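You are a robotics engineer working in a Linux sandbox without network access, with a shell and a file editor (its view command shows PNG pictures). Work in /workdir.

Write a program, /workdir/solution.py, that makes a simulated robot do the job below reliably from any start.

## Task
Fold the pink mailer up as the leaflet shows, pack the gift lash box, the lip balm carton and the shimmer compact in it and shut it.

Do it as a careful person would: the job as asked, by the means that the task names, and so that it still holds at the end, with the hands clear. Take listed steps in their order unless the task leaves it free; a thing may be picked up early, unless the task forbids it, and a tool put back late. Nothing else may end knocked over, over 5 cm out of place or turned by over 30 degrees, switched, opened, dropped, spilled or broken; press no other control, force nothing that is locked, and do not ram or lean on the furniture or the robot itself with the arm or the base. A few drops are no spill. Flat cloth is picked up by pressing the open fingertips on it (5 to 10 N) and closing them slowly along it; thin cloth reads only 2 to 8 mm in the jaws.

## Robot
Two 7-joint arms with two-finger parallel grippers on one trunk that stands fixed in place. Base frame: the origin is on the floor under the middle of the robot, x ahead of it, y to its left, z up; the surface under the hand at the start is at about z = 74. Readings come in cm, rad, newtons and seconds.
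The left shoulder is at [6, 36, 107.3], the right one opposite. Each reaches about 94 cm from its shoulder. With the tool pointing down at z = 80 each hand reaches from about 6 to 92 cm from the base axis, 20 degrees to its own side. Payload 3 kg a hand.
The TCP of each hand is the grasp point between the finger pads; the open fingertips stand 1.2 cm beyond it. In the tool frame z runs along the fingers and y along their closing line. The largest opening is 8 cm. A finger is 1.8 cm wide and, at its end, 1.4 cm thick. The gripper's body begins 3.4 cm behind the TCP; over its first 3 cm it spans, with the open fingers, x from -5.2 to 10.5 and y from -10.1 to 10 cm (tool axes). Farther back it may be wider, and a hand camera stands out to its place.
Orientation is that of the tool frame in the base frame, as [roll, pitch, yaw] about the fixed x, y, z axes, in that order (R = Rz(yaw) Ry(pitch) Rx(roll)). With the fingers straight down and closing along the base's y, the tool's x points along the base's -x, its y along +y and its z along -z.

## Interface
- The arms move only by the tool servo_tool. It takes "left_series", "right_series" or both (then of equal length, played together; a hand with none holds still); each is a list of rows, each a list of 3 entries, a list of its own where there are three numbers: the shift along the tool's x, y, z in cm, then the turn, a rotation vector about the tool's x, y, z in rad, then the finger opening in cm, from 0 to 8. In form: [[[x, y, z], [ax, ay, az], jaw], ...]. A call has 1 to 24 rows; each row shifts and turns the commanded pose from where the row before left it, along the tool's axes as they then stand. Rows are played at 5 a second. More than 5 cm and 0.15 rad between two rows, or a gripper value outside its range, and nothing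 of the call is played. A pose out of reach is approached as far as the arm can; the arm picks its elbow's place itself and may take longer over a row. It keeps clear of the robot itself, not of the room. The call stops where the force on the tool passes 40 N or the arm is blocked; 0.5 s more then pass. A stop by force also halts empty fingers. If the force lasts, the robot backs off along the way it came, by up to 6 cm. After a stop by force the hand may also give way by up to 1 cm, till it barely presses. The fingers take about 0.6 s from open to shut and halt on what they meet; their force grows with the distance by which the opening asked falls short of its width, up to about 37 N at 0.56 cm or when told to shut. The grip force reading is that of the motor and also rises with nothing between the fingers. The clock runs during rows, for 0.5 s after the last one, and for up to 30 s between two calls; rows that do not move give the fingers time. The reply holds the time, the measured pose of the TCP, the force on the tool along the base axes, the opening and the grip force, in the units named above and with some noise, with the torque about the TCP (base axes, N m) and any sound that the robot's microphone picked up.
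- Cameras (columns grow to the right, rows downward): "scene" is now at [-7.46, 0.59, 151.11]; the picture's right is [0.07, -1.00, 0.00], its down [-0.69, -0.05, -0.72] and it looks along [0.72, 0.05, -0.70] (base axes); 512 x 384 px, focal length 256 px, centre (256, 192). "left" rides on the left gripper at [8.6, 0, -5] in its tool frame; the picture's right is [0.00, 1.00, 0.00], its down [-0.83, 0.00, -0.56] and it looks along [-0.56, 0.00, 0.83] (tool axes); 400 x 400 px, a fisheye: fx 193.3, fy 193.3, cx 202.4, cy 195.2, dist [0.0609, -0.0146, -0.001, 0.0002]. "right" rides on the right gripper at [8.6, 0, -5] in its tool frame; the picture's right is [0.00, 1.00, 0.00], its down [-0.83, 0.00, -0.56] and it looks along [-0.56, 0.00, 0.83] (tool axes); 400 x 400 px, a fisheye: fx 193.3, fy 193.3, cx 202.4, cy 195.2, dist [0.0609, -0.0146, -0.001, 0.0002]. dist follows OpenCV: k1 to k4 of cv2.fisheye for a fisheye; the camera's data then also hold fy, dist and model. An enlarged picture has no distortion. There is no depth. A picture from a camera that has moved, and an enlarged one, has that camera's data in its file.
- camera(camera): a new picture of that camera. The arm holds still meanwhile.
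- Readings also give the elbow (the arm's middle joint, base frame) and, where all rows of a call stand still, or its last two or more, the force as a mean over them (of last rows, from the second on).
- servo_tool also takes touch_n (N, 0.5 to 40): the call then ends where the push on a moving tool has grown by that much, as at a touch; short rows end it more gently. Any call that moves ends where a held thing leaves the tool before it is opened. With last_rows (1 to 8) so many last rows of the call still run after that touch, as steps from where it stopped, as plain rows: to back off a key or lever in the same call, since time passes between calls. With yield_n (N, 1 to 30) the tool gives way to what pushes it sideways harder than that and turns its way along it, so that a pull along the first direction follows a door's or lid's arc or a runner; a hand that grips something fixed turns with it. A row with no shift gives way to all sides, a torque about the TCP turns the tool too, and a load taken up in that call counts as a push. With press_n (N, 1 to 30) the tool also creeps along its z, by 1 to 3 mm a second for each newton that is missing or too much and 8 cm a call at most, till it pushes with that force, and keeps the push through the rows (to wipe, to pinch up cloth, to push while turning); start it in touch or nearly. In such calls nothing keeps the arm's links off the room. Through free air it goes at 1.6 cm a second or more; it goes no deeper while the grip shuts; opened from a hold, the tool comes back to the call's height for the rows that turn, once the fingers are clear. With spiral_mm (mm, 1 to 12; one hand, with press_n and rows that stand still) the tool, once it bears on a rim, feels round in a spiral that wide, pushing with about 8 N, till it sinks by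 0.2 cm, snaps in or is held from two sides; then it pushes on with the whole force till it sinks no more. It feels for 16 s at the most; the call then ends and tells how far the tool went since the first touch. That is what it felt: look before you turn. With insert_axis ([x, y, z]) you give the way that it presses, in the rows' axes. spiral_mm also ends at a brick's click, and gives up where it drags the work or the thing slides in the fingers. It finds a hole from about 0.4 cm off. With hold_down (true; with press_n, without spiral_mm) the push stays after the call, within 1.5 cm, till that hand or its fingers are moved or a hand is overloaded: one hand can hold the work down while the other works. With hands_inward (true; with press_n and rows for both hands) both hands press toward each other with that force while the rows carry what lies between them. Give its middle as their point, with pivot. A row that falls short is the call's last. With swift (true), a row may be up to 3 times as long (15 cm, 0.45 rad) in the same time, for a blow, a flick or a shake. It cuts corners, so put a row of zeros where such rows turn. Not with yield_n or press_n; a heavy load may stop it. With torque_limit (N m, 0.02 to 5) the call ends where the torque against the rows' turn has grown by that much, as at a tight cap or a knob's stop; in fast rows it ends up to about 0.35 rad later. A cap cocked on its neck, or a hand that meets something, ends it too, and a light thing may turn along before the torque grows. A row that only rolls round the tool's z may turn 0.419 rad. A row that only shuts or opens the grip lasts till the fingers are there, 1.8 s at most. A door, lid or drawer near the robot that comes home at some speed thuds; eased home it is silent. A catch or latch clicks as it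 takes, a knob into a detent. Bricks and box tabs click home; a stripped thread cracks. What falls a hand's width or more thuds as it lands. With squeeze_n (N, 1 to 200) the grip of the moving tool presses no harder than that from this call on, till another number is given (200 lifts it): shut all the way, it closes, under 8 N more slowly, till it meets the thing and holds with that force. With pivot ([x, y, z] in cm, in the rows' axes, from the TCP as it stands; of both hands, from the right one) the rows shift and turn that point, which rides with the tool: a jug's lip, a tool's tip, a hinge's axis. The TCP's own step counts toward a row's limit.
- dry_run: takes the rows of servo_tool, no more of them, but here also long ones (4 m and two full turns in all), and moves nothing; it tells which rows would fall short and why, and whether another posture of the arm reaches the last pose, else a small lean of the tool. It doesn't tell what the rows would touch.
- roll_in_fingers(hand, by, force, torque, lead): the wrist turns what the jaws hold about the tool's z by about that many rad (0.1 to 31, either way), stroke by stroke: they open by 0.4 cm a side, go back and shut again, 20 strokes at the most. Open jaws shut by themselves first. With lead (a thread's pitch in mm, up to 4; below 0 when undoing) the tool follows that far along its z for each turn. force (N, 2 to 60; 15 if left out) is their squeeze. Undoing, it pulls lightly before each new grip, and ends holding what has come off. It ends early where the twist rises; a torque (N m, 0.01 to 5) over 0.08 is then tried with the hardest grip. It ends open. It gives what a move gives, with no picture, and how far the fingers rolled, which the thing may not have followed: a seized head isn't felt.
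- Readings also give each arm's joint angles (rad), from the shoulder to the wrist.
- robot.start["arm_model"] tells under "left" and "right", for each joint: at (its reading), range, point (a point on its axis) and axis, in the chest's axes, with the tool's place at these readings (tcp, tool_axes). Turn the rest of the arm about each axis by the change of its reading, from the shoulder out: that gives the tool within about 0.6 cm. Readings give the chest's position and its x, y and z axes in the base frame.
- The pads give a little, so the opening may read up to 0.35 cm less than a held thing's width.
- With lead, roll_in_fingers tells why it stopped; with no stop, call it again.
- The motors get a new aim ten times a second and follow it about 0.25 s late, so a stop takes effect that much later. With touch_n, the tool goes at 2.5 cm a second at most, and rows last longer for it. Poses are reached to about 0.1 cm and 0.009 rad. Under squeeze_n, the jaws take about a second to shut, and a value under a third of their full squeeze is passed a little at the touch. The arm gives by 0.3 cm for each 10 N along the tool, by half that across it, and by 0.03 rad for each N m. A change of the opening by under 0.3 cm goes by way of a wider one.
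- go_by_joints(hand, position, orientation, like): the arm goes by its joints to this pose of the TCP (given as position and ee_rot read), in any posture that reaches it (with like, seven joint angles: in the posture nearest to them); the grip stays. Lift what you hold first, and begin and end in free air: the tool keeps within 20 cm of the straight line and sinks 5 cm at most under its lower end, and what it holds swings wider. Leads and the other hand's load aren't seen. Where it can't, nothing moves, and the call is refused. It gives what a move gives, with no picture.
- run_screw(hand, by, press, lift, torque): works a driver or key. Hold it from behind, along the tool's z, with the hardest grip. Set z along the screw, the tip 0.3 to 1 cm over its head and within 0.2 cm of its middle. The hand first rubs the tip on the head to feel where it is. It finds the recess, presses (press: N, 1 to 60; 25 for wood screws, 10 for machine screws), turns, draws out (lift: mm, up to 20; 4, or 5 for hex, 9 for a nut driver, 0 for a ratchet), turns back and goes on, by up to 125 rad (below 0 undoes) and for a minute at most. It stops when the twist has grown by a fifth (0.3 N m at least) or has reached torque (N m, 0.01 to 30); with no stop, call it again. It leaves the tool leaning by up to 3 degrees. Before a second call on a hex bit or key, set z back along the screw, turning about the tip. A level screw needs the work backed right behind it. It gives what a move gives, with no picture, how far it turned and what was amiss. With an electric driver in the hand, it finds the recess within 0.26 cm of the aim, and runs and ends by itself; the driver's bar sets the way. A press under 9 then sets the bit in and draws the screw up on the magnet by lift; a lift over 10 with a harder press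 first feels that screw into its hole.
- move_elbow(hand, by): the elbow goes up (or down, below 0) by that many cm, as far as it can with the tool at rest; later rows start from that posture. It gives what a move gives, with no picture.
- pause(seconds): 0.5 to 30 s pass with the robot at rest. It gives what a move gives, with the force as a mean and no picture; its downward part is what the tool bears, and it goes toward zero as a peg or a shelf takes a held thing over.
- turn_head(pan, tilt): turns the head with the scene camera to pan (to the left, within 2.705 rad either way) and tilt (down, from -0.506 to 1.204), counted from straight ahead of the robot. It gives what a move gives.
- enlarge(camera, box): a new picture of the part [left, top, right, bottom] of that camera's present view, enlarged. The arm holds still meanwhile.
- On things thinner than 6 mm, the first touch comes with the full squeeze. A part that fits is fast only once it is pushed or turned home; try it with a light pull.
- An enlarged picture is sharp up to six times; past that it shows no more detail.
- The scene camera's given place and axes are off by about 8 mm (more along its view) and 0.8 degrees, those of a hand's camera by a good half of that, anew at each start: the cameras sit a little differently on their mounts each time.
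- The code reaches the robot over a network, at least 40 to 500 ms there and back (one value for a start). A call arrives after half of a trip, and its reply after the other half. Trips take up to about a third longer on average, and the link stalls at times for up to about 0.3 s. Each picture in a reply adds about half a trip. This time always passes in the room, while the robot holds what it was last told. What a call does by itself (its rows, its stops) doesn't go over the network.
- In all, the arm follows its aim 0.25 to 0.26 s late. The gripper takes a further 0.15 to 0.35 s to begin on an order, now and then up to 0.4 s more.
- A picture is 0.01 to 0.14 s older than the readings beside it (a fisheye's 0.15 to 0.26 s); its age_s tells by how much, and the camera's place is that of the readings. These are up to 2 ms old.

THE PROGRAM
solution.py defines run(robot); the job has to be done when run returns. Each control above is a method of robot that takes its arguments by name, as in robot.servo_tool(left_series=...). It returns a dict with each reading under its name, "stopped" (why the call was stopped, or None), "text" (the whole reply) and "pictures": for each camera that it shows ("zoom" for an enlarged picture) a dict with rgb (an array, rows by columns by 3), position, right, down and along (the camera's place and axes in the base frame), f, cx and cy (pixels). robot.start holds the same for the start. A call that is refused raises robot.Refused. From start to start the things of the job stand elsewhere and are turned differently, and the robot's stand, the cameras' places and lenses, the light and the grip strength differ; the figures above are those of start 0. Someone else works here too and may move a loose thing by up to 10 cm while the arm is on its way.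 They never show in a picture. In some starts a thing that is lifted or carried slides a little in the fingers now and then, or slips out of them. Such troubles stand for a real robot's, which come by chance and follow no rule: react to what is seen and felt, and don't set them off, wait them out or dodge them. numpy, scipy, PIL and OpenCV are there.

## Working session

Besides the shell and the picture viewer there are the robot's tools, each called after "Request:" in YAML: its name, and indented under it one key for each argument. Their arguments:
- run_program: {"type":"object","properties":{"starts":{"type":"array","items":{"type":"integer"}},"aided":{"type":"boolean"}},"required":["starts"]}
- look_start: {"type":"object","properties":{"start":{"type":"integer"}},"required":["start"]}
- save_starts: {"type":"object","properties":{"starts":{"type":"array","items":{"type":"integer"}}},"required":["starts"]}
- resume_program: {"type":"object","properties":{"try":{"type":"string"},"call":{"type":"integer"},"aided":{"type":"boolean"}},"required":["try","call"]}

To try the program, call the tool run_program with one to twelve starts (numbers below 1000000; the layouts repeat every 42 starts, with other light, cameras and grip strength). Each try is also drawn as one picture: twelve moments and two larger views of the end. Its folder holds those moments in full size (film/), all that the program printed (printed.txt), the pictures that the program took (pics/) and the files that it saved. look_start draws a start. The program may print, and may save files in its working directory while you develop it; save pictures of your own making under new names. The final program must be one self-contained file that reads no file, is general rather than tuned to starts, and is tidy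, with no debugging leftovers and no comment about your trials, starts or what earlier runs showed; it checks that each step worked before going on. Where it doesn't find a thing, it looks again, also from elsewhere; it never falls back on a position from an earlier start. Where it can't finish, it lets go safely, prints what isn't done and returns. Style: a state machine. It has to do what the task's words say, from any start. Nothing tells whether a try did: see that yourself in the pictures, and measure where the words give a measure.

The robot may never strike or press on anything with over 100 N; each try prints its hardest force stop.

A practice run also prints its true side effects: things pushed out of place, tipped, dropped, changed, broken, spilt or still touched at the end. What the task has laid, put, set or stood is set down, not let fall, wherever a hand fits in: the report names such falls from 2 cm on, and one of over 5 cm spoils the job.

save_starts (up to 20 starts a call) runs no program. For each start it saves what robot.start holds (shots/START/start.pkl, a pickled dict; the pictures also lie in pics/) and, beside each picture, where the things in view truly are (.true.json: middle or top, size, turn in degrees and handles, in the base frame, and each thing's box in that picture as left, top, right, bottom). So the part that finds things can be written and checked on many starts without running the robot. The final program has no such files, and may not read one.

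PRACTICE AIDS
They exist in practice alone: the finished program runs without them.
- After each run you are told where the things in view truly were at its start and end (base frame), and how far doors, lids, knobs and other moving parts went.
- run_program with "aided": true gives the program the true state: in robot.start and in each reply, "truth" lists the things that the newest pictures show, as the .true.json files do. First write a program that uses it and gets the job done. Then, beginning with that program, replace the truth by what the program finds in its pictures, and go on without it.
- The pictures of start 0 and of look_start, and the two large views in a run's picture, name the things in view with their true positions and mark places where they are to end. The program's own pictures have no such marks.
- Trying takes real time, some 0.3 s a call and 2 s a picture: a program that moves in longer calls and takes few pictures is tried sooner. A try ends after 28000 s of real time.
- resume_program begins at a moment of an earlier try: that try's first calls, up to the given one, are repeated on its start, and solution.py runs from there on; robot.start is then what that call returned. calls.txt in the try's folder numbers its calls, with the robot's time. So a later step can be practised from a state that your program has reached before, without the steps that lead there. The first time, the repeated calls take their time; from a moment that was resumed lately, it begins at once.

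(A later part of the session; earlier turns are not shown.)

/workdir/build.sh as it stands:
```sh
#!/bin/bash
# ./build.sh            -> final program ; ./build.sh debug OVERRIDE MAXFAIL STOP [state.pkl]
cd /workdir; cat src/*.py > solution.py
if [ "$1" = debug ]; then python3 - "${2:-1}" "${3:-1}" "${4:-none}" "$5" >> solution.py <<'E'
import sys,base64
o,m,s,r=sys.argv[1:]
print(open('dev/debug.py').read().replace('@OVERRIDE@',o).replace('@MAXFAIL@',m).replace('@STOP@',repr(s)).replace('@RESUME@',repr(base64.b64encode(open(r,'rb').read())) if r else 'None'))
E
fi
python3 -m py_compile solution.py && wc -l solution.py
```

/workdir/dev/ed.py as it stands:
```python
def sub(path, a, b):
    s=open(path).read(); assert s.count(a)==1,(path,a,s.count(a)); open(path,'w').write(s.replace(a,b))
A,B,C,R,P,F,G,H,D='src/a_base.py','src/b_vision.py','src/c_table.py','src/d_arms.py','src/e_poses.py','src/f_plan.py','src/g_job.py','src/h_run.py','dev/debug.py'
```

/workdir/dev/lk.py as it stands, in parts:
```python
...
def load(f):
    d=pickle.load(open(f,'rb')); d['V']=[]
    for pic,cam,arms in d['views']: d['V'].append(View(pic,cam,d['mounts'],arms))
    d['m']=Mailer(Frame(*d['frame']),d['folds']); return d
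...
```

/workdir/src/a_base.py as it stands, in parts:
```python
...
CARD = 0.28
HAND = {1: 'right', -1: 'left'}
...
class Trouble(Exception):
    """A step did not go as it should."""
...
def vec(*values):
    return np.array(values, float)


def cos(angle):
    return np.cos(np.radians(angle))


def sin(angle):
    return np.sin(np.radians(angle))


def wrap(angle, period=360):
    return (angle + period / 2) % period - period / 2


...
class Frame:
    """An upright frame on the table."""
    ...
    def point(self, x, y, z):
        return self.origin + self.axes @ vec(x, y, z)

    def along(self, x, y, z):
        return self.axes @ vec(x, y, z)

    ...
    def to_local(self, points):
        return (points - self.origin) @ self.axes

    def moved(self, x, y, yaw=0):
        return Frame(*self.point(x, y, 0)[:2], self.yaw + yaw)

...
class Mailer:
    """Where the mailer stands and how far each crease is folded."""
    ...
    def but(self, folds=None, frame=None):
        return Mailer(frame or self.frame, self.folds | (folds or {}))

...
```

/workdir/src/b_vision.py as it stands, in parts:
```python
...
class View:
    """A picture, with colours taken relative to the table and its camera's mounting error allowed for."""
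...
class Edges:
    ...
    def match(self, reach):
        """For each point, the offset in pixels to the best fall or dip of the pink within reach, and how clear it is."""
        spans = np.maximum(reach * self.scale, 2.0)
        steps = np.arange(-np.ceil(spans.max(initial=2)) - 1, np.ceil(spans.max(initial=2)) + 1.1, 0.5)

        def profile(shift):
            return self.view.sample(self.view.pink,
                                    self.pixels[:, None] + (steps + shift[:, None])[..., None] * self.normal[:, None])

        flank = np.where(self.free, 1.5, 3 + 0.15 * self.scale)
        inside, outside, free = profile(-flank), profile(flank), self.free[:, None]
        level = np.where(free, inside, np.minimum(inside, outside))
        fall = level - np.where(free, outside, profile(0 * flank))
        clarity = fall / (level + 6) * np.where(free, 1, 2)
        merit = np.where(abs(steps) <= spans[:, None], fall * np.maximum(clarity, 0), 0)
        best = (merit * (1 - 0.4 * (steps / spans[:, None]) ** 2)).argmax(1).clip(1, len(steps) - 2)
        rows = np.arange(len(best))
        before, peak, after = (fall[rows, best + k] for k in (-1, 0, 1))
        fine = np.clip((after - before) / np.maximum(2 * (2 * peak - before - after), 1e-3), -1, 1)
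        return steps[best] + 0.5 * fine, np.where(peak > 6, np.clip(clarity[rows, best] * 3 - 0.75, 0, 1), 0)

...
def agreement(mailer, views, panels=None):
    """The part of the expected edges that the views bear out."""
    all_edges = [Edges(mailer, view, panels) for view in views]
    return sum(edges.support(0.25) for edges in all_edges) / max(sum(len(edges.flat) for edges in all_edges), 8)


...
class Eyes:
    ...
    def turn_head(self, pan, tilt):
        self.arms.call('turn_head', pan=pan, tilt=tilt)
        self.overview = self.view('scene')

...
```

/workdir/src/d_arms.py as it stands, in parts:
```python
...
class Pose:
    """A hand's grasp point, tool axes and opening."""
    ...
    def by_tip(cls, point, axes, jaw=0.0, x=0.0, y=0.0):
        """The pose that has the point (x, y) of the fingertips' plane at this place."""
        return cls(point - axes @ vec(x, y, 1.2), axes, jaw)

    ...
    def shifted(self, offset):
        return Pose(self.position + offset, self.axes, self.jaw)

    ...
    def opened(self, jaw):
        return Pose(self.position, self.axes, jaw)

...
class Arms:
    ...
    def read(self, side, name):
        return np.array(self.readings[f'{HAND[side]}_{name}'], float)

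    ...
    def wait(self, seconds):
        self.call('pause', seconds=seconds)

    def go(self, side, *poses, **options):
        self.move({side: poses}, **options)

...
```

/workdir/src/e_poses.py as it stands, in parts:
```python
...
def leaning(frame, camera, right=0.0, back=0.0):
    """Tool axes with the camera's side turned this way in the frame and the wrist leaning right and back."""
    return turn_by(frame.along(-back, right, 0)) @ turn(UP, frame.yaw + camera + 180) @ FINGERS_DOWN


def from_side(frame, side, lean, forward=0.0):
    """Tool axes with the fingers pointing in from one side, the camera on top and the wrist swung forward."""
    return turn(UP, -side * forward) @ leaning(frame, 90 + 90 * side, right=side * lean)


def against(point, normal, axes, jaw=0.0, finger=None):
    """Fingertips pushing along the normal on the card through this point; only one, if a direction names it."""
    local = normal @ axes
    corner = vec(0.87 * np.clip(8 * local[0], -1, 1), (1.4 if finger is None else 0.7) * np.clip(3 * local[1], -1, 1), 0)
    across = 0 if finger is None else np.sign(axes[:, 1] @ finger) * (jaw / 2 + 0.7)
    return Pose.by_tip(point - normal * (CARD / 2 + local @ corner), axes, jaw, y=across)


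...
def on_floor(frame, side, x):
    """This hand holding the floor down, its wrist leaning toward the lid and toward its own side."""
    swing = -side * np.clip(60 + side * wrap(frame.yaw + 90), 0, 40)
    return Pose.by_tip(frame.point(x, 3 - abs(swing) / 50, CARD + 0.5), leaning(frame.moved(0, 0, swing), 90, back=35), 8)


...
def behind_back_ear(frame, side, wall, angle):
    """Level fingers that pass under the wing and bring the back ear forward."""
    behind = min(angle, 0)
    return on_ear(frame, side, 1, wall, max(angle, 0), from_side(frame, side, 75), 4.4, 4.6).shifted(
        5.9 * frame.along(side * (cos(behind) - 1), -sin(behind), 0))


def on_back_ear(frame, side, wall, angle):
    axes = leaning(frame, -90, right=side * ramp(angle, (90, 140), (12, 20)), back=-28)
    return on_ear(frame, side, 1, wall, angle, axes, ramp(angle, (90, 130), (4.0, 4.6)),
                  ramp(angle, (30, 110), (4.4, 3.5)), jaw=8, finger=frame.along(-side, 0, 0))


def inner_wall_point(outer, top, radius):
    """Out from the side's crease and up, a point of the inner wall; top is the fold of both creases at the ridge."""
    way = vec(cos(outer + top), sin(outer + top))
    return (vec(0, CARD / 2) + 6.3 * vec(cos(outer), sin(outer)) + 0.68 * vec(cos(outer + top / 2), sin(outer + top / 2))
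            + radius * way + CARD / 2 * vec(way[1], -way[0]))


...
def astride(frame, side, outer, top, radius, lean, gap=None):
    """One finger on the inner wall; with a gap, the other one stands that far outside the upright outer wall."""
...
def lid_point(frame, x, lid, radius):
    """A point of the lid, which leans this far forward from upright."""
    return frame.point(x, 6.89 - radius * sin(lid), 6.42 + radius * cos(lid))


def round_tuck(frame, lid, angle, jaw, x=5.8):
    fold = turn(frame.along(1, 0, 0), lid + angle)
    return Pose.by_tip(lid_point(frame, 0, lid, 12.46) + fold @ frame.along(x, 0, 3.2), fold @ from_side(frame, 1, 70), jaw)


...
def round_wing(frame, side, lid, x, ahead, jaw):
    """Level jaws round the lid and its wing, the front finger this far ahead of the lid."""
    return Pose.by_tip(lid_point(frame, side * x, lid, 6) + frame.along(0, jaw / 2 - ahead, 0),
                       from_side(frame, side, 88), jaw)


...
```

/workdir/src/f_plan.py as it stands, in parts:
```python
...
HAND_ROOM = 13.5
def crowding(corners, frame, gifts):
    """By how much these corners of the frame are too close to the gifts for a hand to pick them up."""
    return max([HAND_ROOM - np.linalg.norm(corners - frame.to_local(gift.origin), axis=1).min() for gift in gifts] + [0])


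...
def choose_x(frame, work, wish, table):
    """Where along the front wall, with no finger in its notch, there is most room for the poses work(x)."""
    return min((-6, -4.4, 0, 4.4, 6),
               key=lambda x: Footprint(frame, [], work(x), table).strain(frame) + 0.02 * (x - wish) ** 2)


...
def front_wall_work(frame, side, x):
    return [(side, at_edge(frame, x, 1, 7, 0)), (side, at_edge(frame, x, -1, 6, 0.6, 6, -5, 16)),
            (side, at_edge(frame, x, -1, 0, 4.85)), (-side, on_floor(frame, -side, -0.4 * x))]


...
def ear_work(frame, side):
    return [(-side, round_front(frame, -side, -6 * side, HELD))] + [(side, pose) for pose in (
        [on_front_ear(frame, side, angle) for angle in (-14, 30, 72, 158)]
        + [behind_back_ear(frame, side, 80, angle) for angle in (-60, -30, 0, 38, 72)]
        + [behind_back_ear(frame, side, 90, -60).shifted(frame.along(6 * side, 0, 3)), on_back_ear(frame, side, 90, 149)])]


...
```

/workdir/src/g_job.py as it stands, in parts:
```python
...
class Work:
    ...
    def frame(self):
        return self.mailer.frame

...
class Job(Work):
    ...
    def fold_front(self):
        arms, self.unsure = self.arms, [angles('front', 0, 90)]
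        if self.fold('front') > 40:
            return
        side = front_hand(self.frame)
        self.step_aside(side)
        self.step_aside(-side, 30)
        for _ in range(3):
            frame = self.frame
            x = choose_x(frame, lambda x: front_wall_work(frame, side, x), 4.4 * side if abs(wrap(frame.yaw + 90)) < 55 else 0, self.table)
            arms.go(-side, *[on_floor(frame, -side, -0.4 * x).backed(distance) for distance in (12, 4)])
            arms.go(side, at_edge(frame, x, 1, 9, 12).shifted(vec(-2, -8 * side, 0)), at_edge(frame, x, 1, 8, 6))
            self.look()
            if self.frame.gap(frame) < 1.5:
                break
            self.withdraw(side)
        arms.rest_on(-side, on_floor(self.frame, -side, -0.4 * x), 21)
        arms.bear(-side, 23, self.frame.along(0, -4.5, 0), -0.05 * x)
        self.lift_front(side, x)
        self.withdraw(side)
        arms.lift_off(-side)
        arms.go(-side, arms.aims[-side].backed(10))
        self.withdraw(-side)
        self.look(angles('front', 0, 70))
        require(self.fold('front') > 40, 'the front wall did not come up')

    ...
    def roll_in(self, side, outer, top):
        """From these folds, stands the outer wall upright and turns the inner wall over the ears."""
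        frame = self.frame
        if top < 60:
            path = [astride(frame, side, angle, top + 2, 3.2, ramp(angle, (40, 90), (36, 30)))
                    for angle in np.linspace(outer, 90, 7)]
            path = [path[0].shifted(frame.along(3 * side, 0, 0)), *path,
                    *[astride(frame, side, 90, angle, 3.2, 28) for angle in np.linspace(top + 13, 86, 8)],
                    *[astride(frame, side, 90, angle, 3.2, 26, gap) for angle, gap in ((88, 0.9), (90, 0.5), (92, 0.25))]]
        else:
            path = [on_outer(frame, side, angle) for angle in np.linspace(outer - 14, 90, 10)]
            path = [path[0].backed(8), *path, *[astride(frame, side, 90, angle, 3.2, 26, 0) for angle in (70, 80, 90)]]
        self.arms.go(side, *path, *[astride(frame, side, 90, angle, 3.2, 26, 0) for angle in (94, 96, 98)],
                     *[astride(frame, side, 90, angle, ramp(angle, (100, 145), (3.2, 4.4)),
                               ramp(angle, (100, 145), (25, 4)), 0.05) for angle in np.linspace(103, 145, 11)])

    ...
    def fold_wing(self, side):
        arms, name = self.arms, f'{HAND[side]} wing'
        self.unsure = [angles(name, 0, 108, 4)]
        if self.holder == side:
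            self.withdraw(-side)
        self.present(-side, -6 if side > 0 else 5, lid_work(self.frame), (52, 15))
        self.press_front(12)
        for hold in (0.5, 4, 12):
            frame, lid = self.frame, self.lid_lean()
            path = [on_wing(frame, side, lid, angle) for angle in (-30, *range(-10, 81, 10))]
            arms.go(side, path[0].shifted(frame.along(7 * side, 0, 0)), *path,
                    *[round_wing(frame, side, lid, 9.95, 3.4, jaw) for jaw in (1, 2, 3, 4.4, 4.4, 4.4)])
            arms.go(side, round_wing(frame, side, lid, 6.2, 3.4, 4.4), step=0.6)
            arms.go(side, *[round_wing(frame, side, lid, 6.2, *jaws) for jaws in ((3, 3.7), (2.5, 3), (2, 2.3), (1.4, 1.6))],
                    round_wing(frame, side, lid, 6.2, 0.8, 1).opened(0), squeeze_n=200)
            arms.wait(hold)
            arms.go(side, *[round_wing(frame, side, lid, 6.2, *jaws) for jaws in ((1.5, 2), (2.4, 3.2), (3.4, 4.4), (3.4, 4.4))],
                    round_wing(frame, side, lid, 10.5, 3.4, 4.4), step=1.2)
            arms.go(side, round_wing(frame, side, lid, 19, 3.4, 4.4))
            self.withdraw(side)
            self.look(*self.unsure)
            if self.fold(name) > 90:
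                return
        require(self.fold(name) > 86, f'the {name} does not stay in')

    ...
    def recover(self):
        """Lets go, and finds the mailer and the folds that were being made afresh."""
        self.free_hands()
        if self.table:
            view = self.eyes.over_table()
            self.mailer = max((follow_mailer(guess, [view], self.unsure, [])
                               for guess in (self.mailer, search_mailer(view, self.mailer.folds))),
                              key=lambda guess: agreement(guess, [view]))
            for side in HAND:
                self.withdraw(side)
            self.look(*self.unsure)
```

```bash
cd /workdir && cat > /tmp/e1.py <<'EOF'
exec(open('dev/ed.py').read())
sub(B, '''"""For each point, the offset in pixels to the best fall or dip of the pink within reach, and how clear it is."""''',
 '''"""For each point, the offset in pixels to the best fall or dip of the pink within reach, and its clarity."""''')
sub(P, '''    corner = vec(0.87 * np.clip(8 * local[0], -1, 1), (1.4 if finger is None else 0.7) * np.clip(3 * local[1], -1, 1), 0)
''', '''    corner = vec(0.87, 1.4 if finger is None else 0.7, 0) * np.clip(local * (8, 3, 0), -1, 1)
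''')
sub(P, '''    return Pose.by_tip(frame.point(x, 3 - abs(swing) / 50, CARD + 0.5), leaning(frame.moved(0, 0, swing), 90, back=35), 8)
''', '''    axes = leaning(frame.moved(0, 0, swing), 90, back=35)
    return Pose.by_tip(frame.point(x, 3 - abs(swing) / 50, CARD + 0.5), axes, 8)
''')
sub(P, '''    return (vec(0, CARD / 2) + 6.3 * vec(cos(outer), sin(outer)) + 0.68 * vec(cos(outer + top / 2), sin(outer + top / 2))
            + radius * way + CARD / 2 * vec(way[1], -way[0]))
''', '''    ridge = 6.3 * vec(cos(outer), sin(outer)) + 0.68 * vec(cos(outer + top / 2), sin(outer + top / 2))
    return ridge + radius * way + CARD / 2 * vec(way[1], 1 - way[0])
''')
sub(P, '''    return Pose.by_tip(lid_point(frame, 0, lid, 12.46) + fold @ frame.along(x, 0, 3.2), fold @ from_side(frame, 1, 70), jaw)
''', '''    tip = lid_point(frame, 0, lid, 12.46) + fold @ frame.along(x, 0, 3.2)
    return Pose.by_tip(tip, fold @ from_side(frame, 1, 70), jaw)
''')
sub(F, '''    return max([HAND_ROOM - np.linalg.norm(corners - frame.to_local(gift.origin), axis=1).min() for gift in gifts] + [0])
''', '''    gaps = [np.linalg.norm(corners - frame.to_local(gift.origin), axis=1).min() for gift in gifts]
    return HAND_ROOM - min(gaps + [HAND_ROOM])
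''')
sub(F, '''        + [behind_back_ear(frame, side, 90, -60).shifted(frame.along(6 * side, 0, 3)), on_back_ear(frame, side, 90, 149)])]
''', '''        + [behind_back_ear(frame, side, 90, -60).shifted(frame.along(6 * side, 0, 3))]
        + [on_back_ear(frame, side, 90, 149)])]
''')
sub(G, '''            x = choose_x(frame, lambda x: front_wall_work(frame, side, x), 4.4 * side if abs(wrap(frame.yaw + 90)) < 55 else 0, self.table)
''', '''            wish = 4.4 * side if abs(wrap(frame.yaw + 90)) < 55 else 0
            x = choose_x(frame, lambda x: front_wall_work(frame, side, x), wish, self.table)
''')
sub(G, '''            path = [path[0].shifted(frame.along(3 * side, 0, 0)), *path,
                    *[astride(frame, side, 90, angle, 3.2, 28) for angle in np.linspace(top + 13, 86, 8)],
                    *[astride(frame, side, 90, angle, 3.2, 26, gap) for angle, gap in ((88, 0.9), (90, 0.5), (92, 0.25))]]
''', '''            path = [path[0].shifted(frame.along(3 * side, 0, 0)), *path]
            path += [astride(frame, side, 90, angle, 3.2, 28) for angle in np.linspace(top + 13, 86, 8)]
            path += [astride(frame, side, 90, angle, 3.2, 26, gap) for angle, gap in ((88, 0.9), (90, 0.5), (92, 0.25))]
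''')
sub(G, '''            arms.go(side, *[round_wing(frame, side, lid, 6.2, *jaws) for jaws in ((3, 3.7), (2.5, 3), (2, 2.3), (1.4, 1.6))],
                    round_wing(frame, side, lid, 6.2, 0.8, 1).opened(0), squeeze_n=200)
            arms.wait(hold)
            arms.go(side, *[round_wing(frame, side, lid, 6.2, *jaws) for jaws in ((1.5, 2), (2.4, 3.2), (3.4, 4.4), (3.4, 4.4))],
                    round_wing(frame, side, lid, 10.5, 3.4, 4.4), step=1.2)
''', '''            closing, opening = ([round_wing(frame, side, lid, 6.2, *jaws) for jaws in stages] for stages in (
                ((3, 3.7), (2.5, 3), (2, 2.3), (1.4, 1.6), (0.8, 1)), ((1.5, 2), (2.4, 3.2), (3.4, 4.4), (3.4, 4.4))))
            arms.go(side, *closing[:-1], closing[-1].opened(0), squeeze_n=200)
            arms.wait(hold)
            arms.go(side, *opening, round_wing(frame, side, lid, 10.5, 3.4, 4.4), step=1.2)
''')
sub(G, '''                              key=lambda guess: agreement(guess, [view]))
            for side in HAND:
''', '''                              key=lambda guess: agreement(guess, [view]))
            if agreement(self.mailer, [view]) < 0.3:
                self.eyes.turn_head(*next(self.head_poses))
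                raise Trouble('the mailer is not seen from the head')
            for side in HAND:
''')
EOF
python3 /tmp/e1.py; awk 'length > 120 {print FILENAME": "FNR": "length}' src/*.py; cat dev/lk.py | head -30
```

```text
"""offline access to recorded looks"""
import glob,pickle,sys,os
for f in sorted(glob.glob('src/*.py')): exec(compile(open(f).read(),f,'exec'))
np.set_printoptions(precision=2,suppress=True,linewidth=200)
def load(f):
    d=pickle.load(open(f,'rb')); d['V']=[]
    for pic,cam,arms in d['views']: d['V'].append(View(pic,cam,d['mounts'],arms))
    d['m']=Mailer(Frame(*d['frame']),d['folds']); return d
def draw(v,m=None,size=520,edges=False):
    img=np.clip(v.rgb,0,255).astype(np.uint8); k=size/img.shape[1]; img=cv2.resize(img,None,fx=k,fy=k,interpolation=cv2.INTER_CUBIC)
    if m is not None:
        if edges:
            E=Edges(m,v); o,c=E.match(0.35)
            for p,cl,fr in zip(E.pixels,c,E.free): cv2.circle(img,tuple(np.int32((p+.5)*k).tolist()),1,(0,255,0) if cl>.5 else (0,0,255),-1)
        else:
            for o in m.outlines():
                pts=np.vstack([np.linspace(a,b,6) for a,b in zip(o,np.roll(o,-1,0))]); cv2.polylines(img,[np.int32((v.project(pts)+.5)*k)],True,(0,255,0),1)
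    out=np.zeros((size,size,3),np.uint8); out[:img.shape[0]]=img[:size]; return out
def save(rows,path='/tmp/m.png'): cv2.imwrite(path,np.vstack([np.hstack(r) for r in rows])[...,::-1])
def sh(name): return ''.join(w[0] for w in name.split()) if ' ' in name else 'LID' if name == 'lid' else name[:2]
```

```bash
cd /workdir && cat > /tmp/t.py <<'EOF'
exec(open('dev/lk.py').read())
import collections
res=collections.defaultdict(list)
for f in sorted(glob.glob('runs/059_*/look*.pkl'))+sorted(glob.glob('runs/060_*/look*.pkl')):
    d=load(f)
    if not d['true']: continue
    m=Mailer(Frame(*d['true']),d['folds']).but(d['true_folds'])
    v=d['V'][0]; pic=dict(v.picture); k=0.45
    small=cv2.resize(np.asarray(pic['rgb']),None,fx=k,fy=k,interpolation=cv2.INTER_AREA)
    pic.update(rgb=small,f=pic['f']*k,cx=pic['cx']*k,cy=pic['cy']*k)
    w=View(pic,'scene',d['mounts'],v.arms)
    res[d['where']].append((agreement(m,[w]),agreement(m.but(frame=m.frame.moved(4,3,15)),[w])))
for k,v in res.items(): v=np.array(v); print(k,len(v),np.percentile(v[:,0],(0,10,50)),np.percentile(v[:,1],(50,90,100)))
EOF
python3 /tmp/t.py; ./build.sh debug 0 5 none
```

```text
fold_front 17 [0.59 0.68 0.88] [0.15 0.18 0.19]
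square_up 8 [0.76 0.86 0.93] [0.17 0.18 0.19]
fold_back 16 [0.58 0.6  0.66] [0.1  0.13 0.13]
present 22 [0.54 0.6  0.67] [0.11 0.13 0.16]
look_at_ears 48 [0.61 0.63 0.69] [0.12 0.13 0.16]
fold_side 16 [0.38 0.39 0.44] [0.09 0.1  0.12]
pack 24 [0.57 0.71 0.76] [0.04 0.06 0.08]
put_in 22 [0.65 0.73 0.78] [0.04 0.06 0.06]
fold_tuck 14 [0.45 0.46 0.6 ] [0.04 0.06 0.07]
fold_wing 14 [0.4  0.41 0.48] [0.03 0.04 0.05]
shut 14 [0.47 0.47 0.64] [0.02 0.03 0.04]
recover 5 [0.39 0.39 0.65] [0.11 0.13 0.15]
1942 solution.py
```

```bash
cd /workdir && sed -i 's/agreement(self.mailer, \[view\]) < 0.3:/agreement(self.mailer, [view]) < 0.27:/' src/g_job.py && ./build.sh debug 0 6 none
```

```text
1942 solution.py
```

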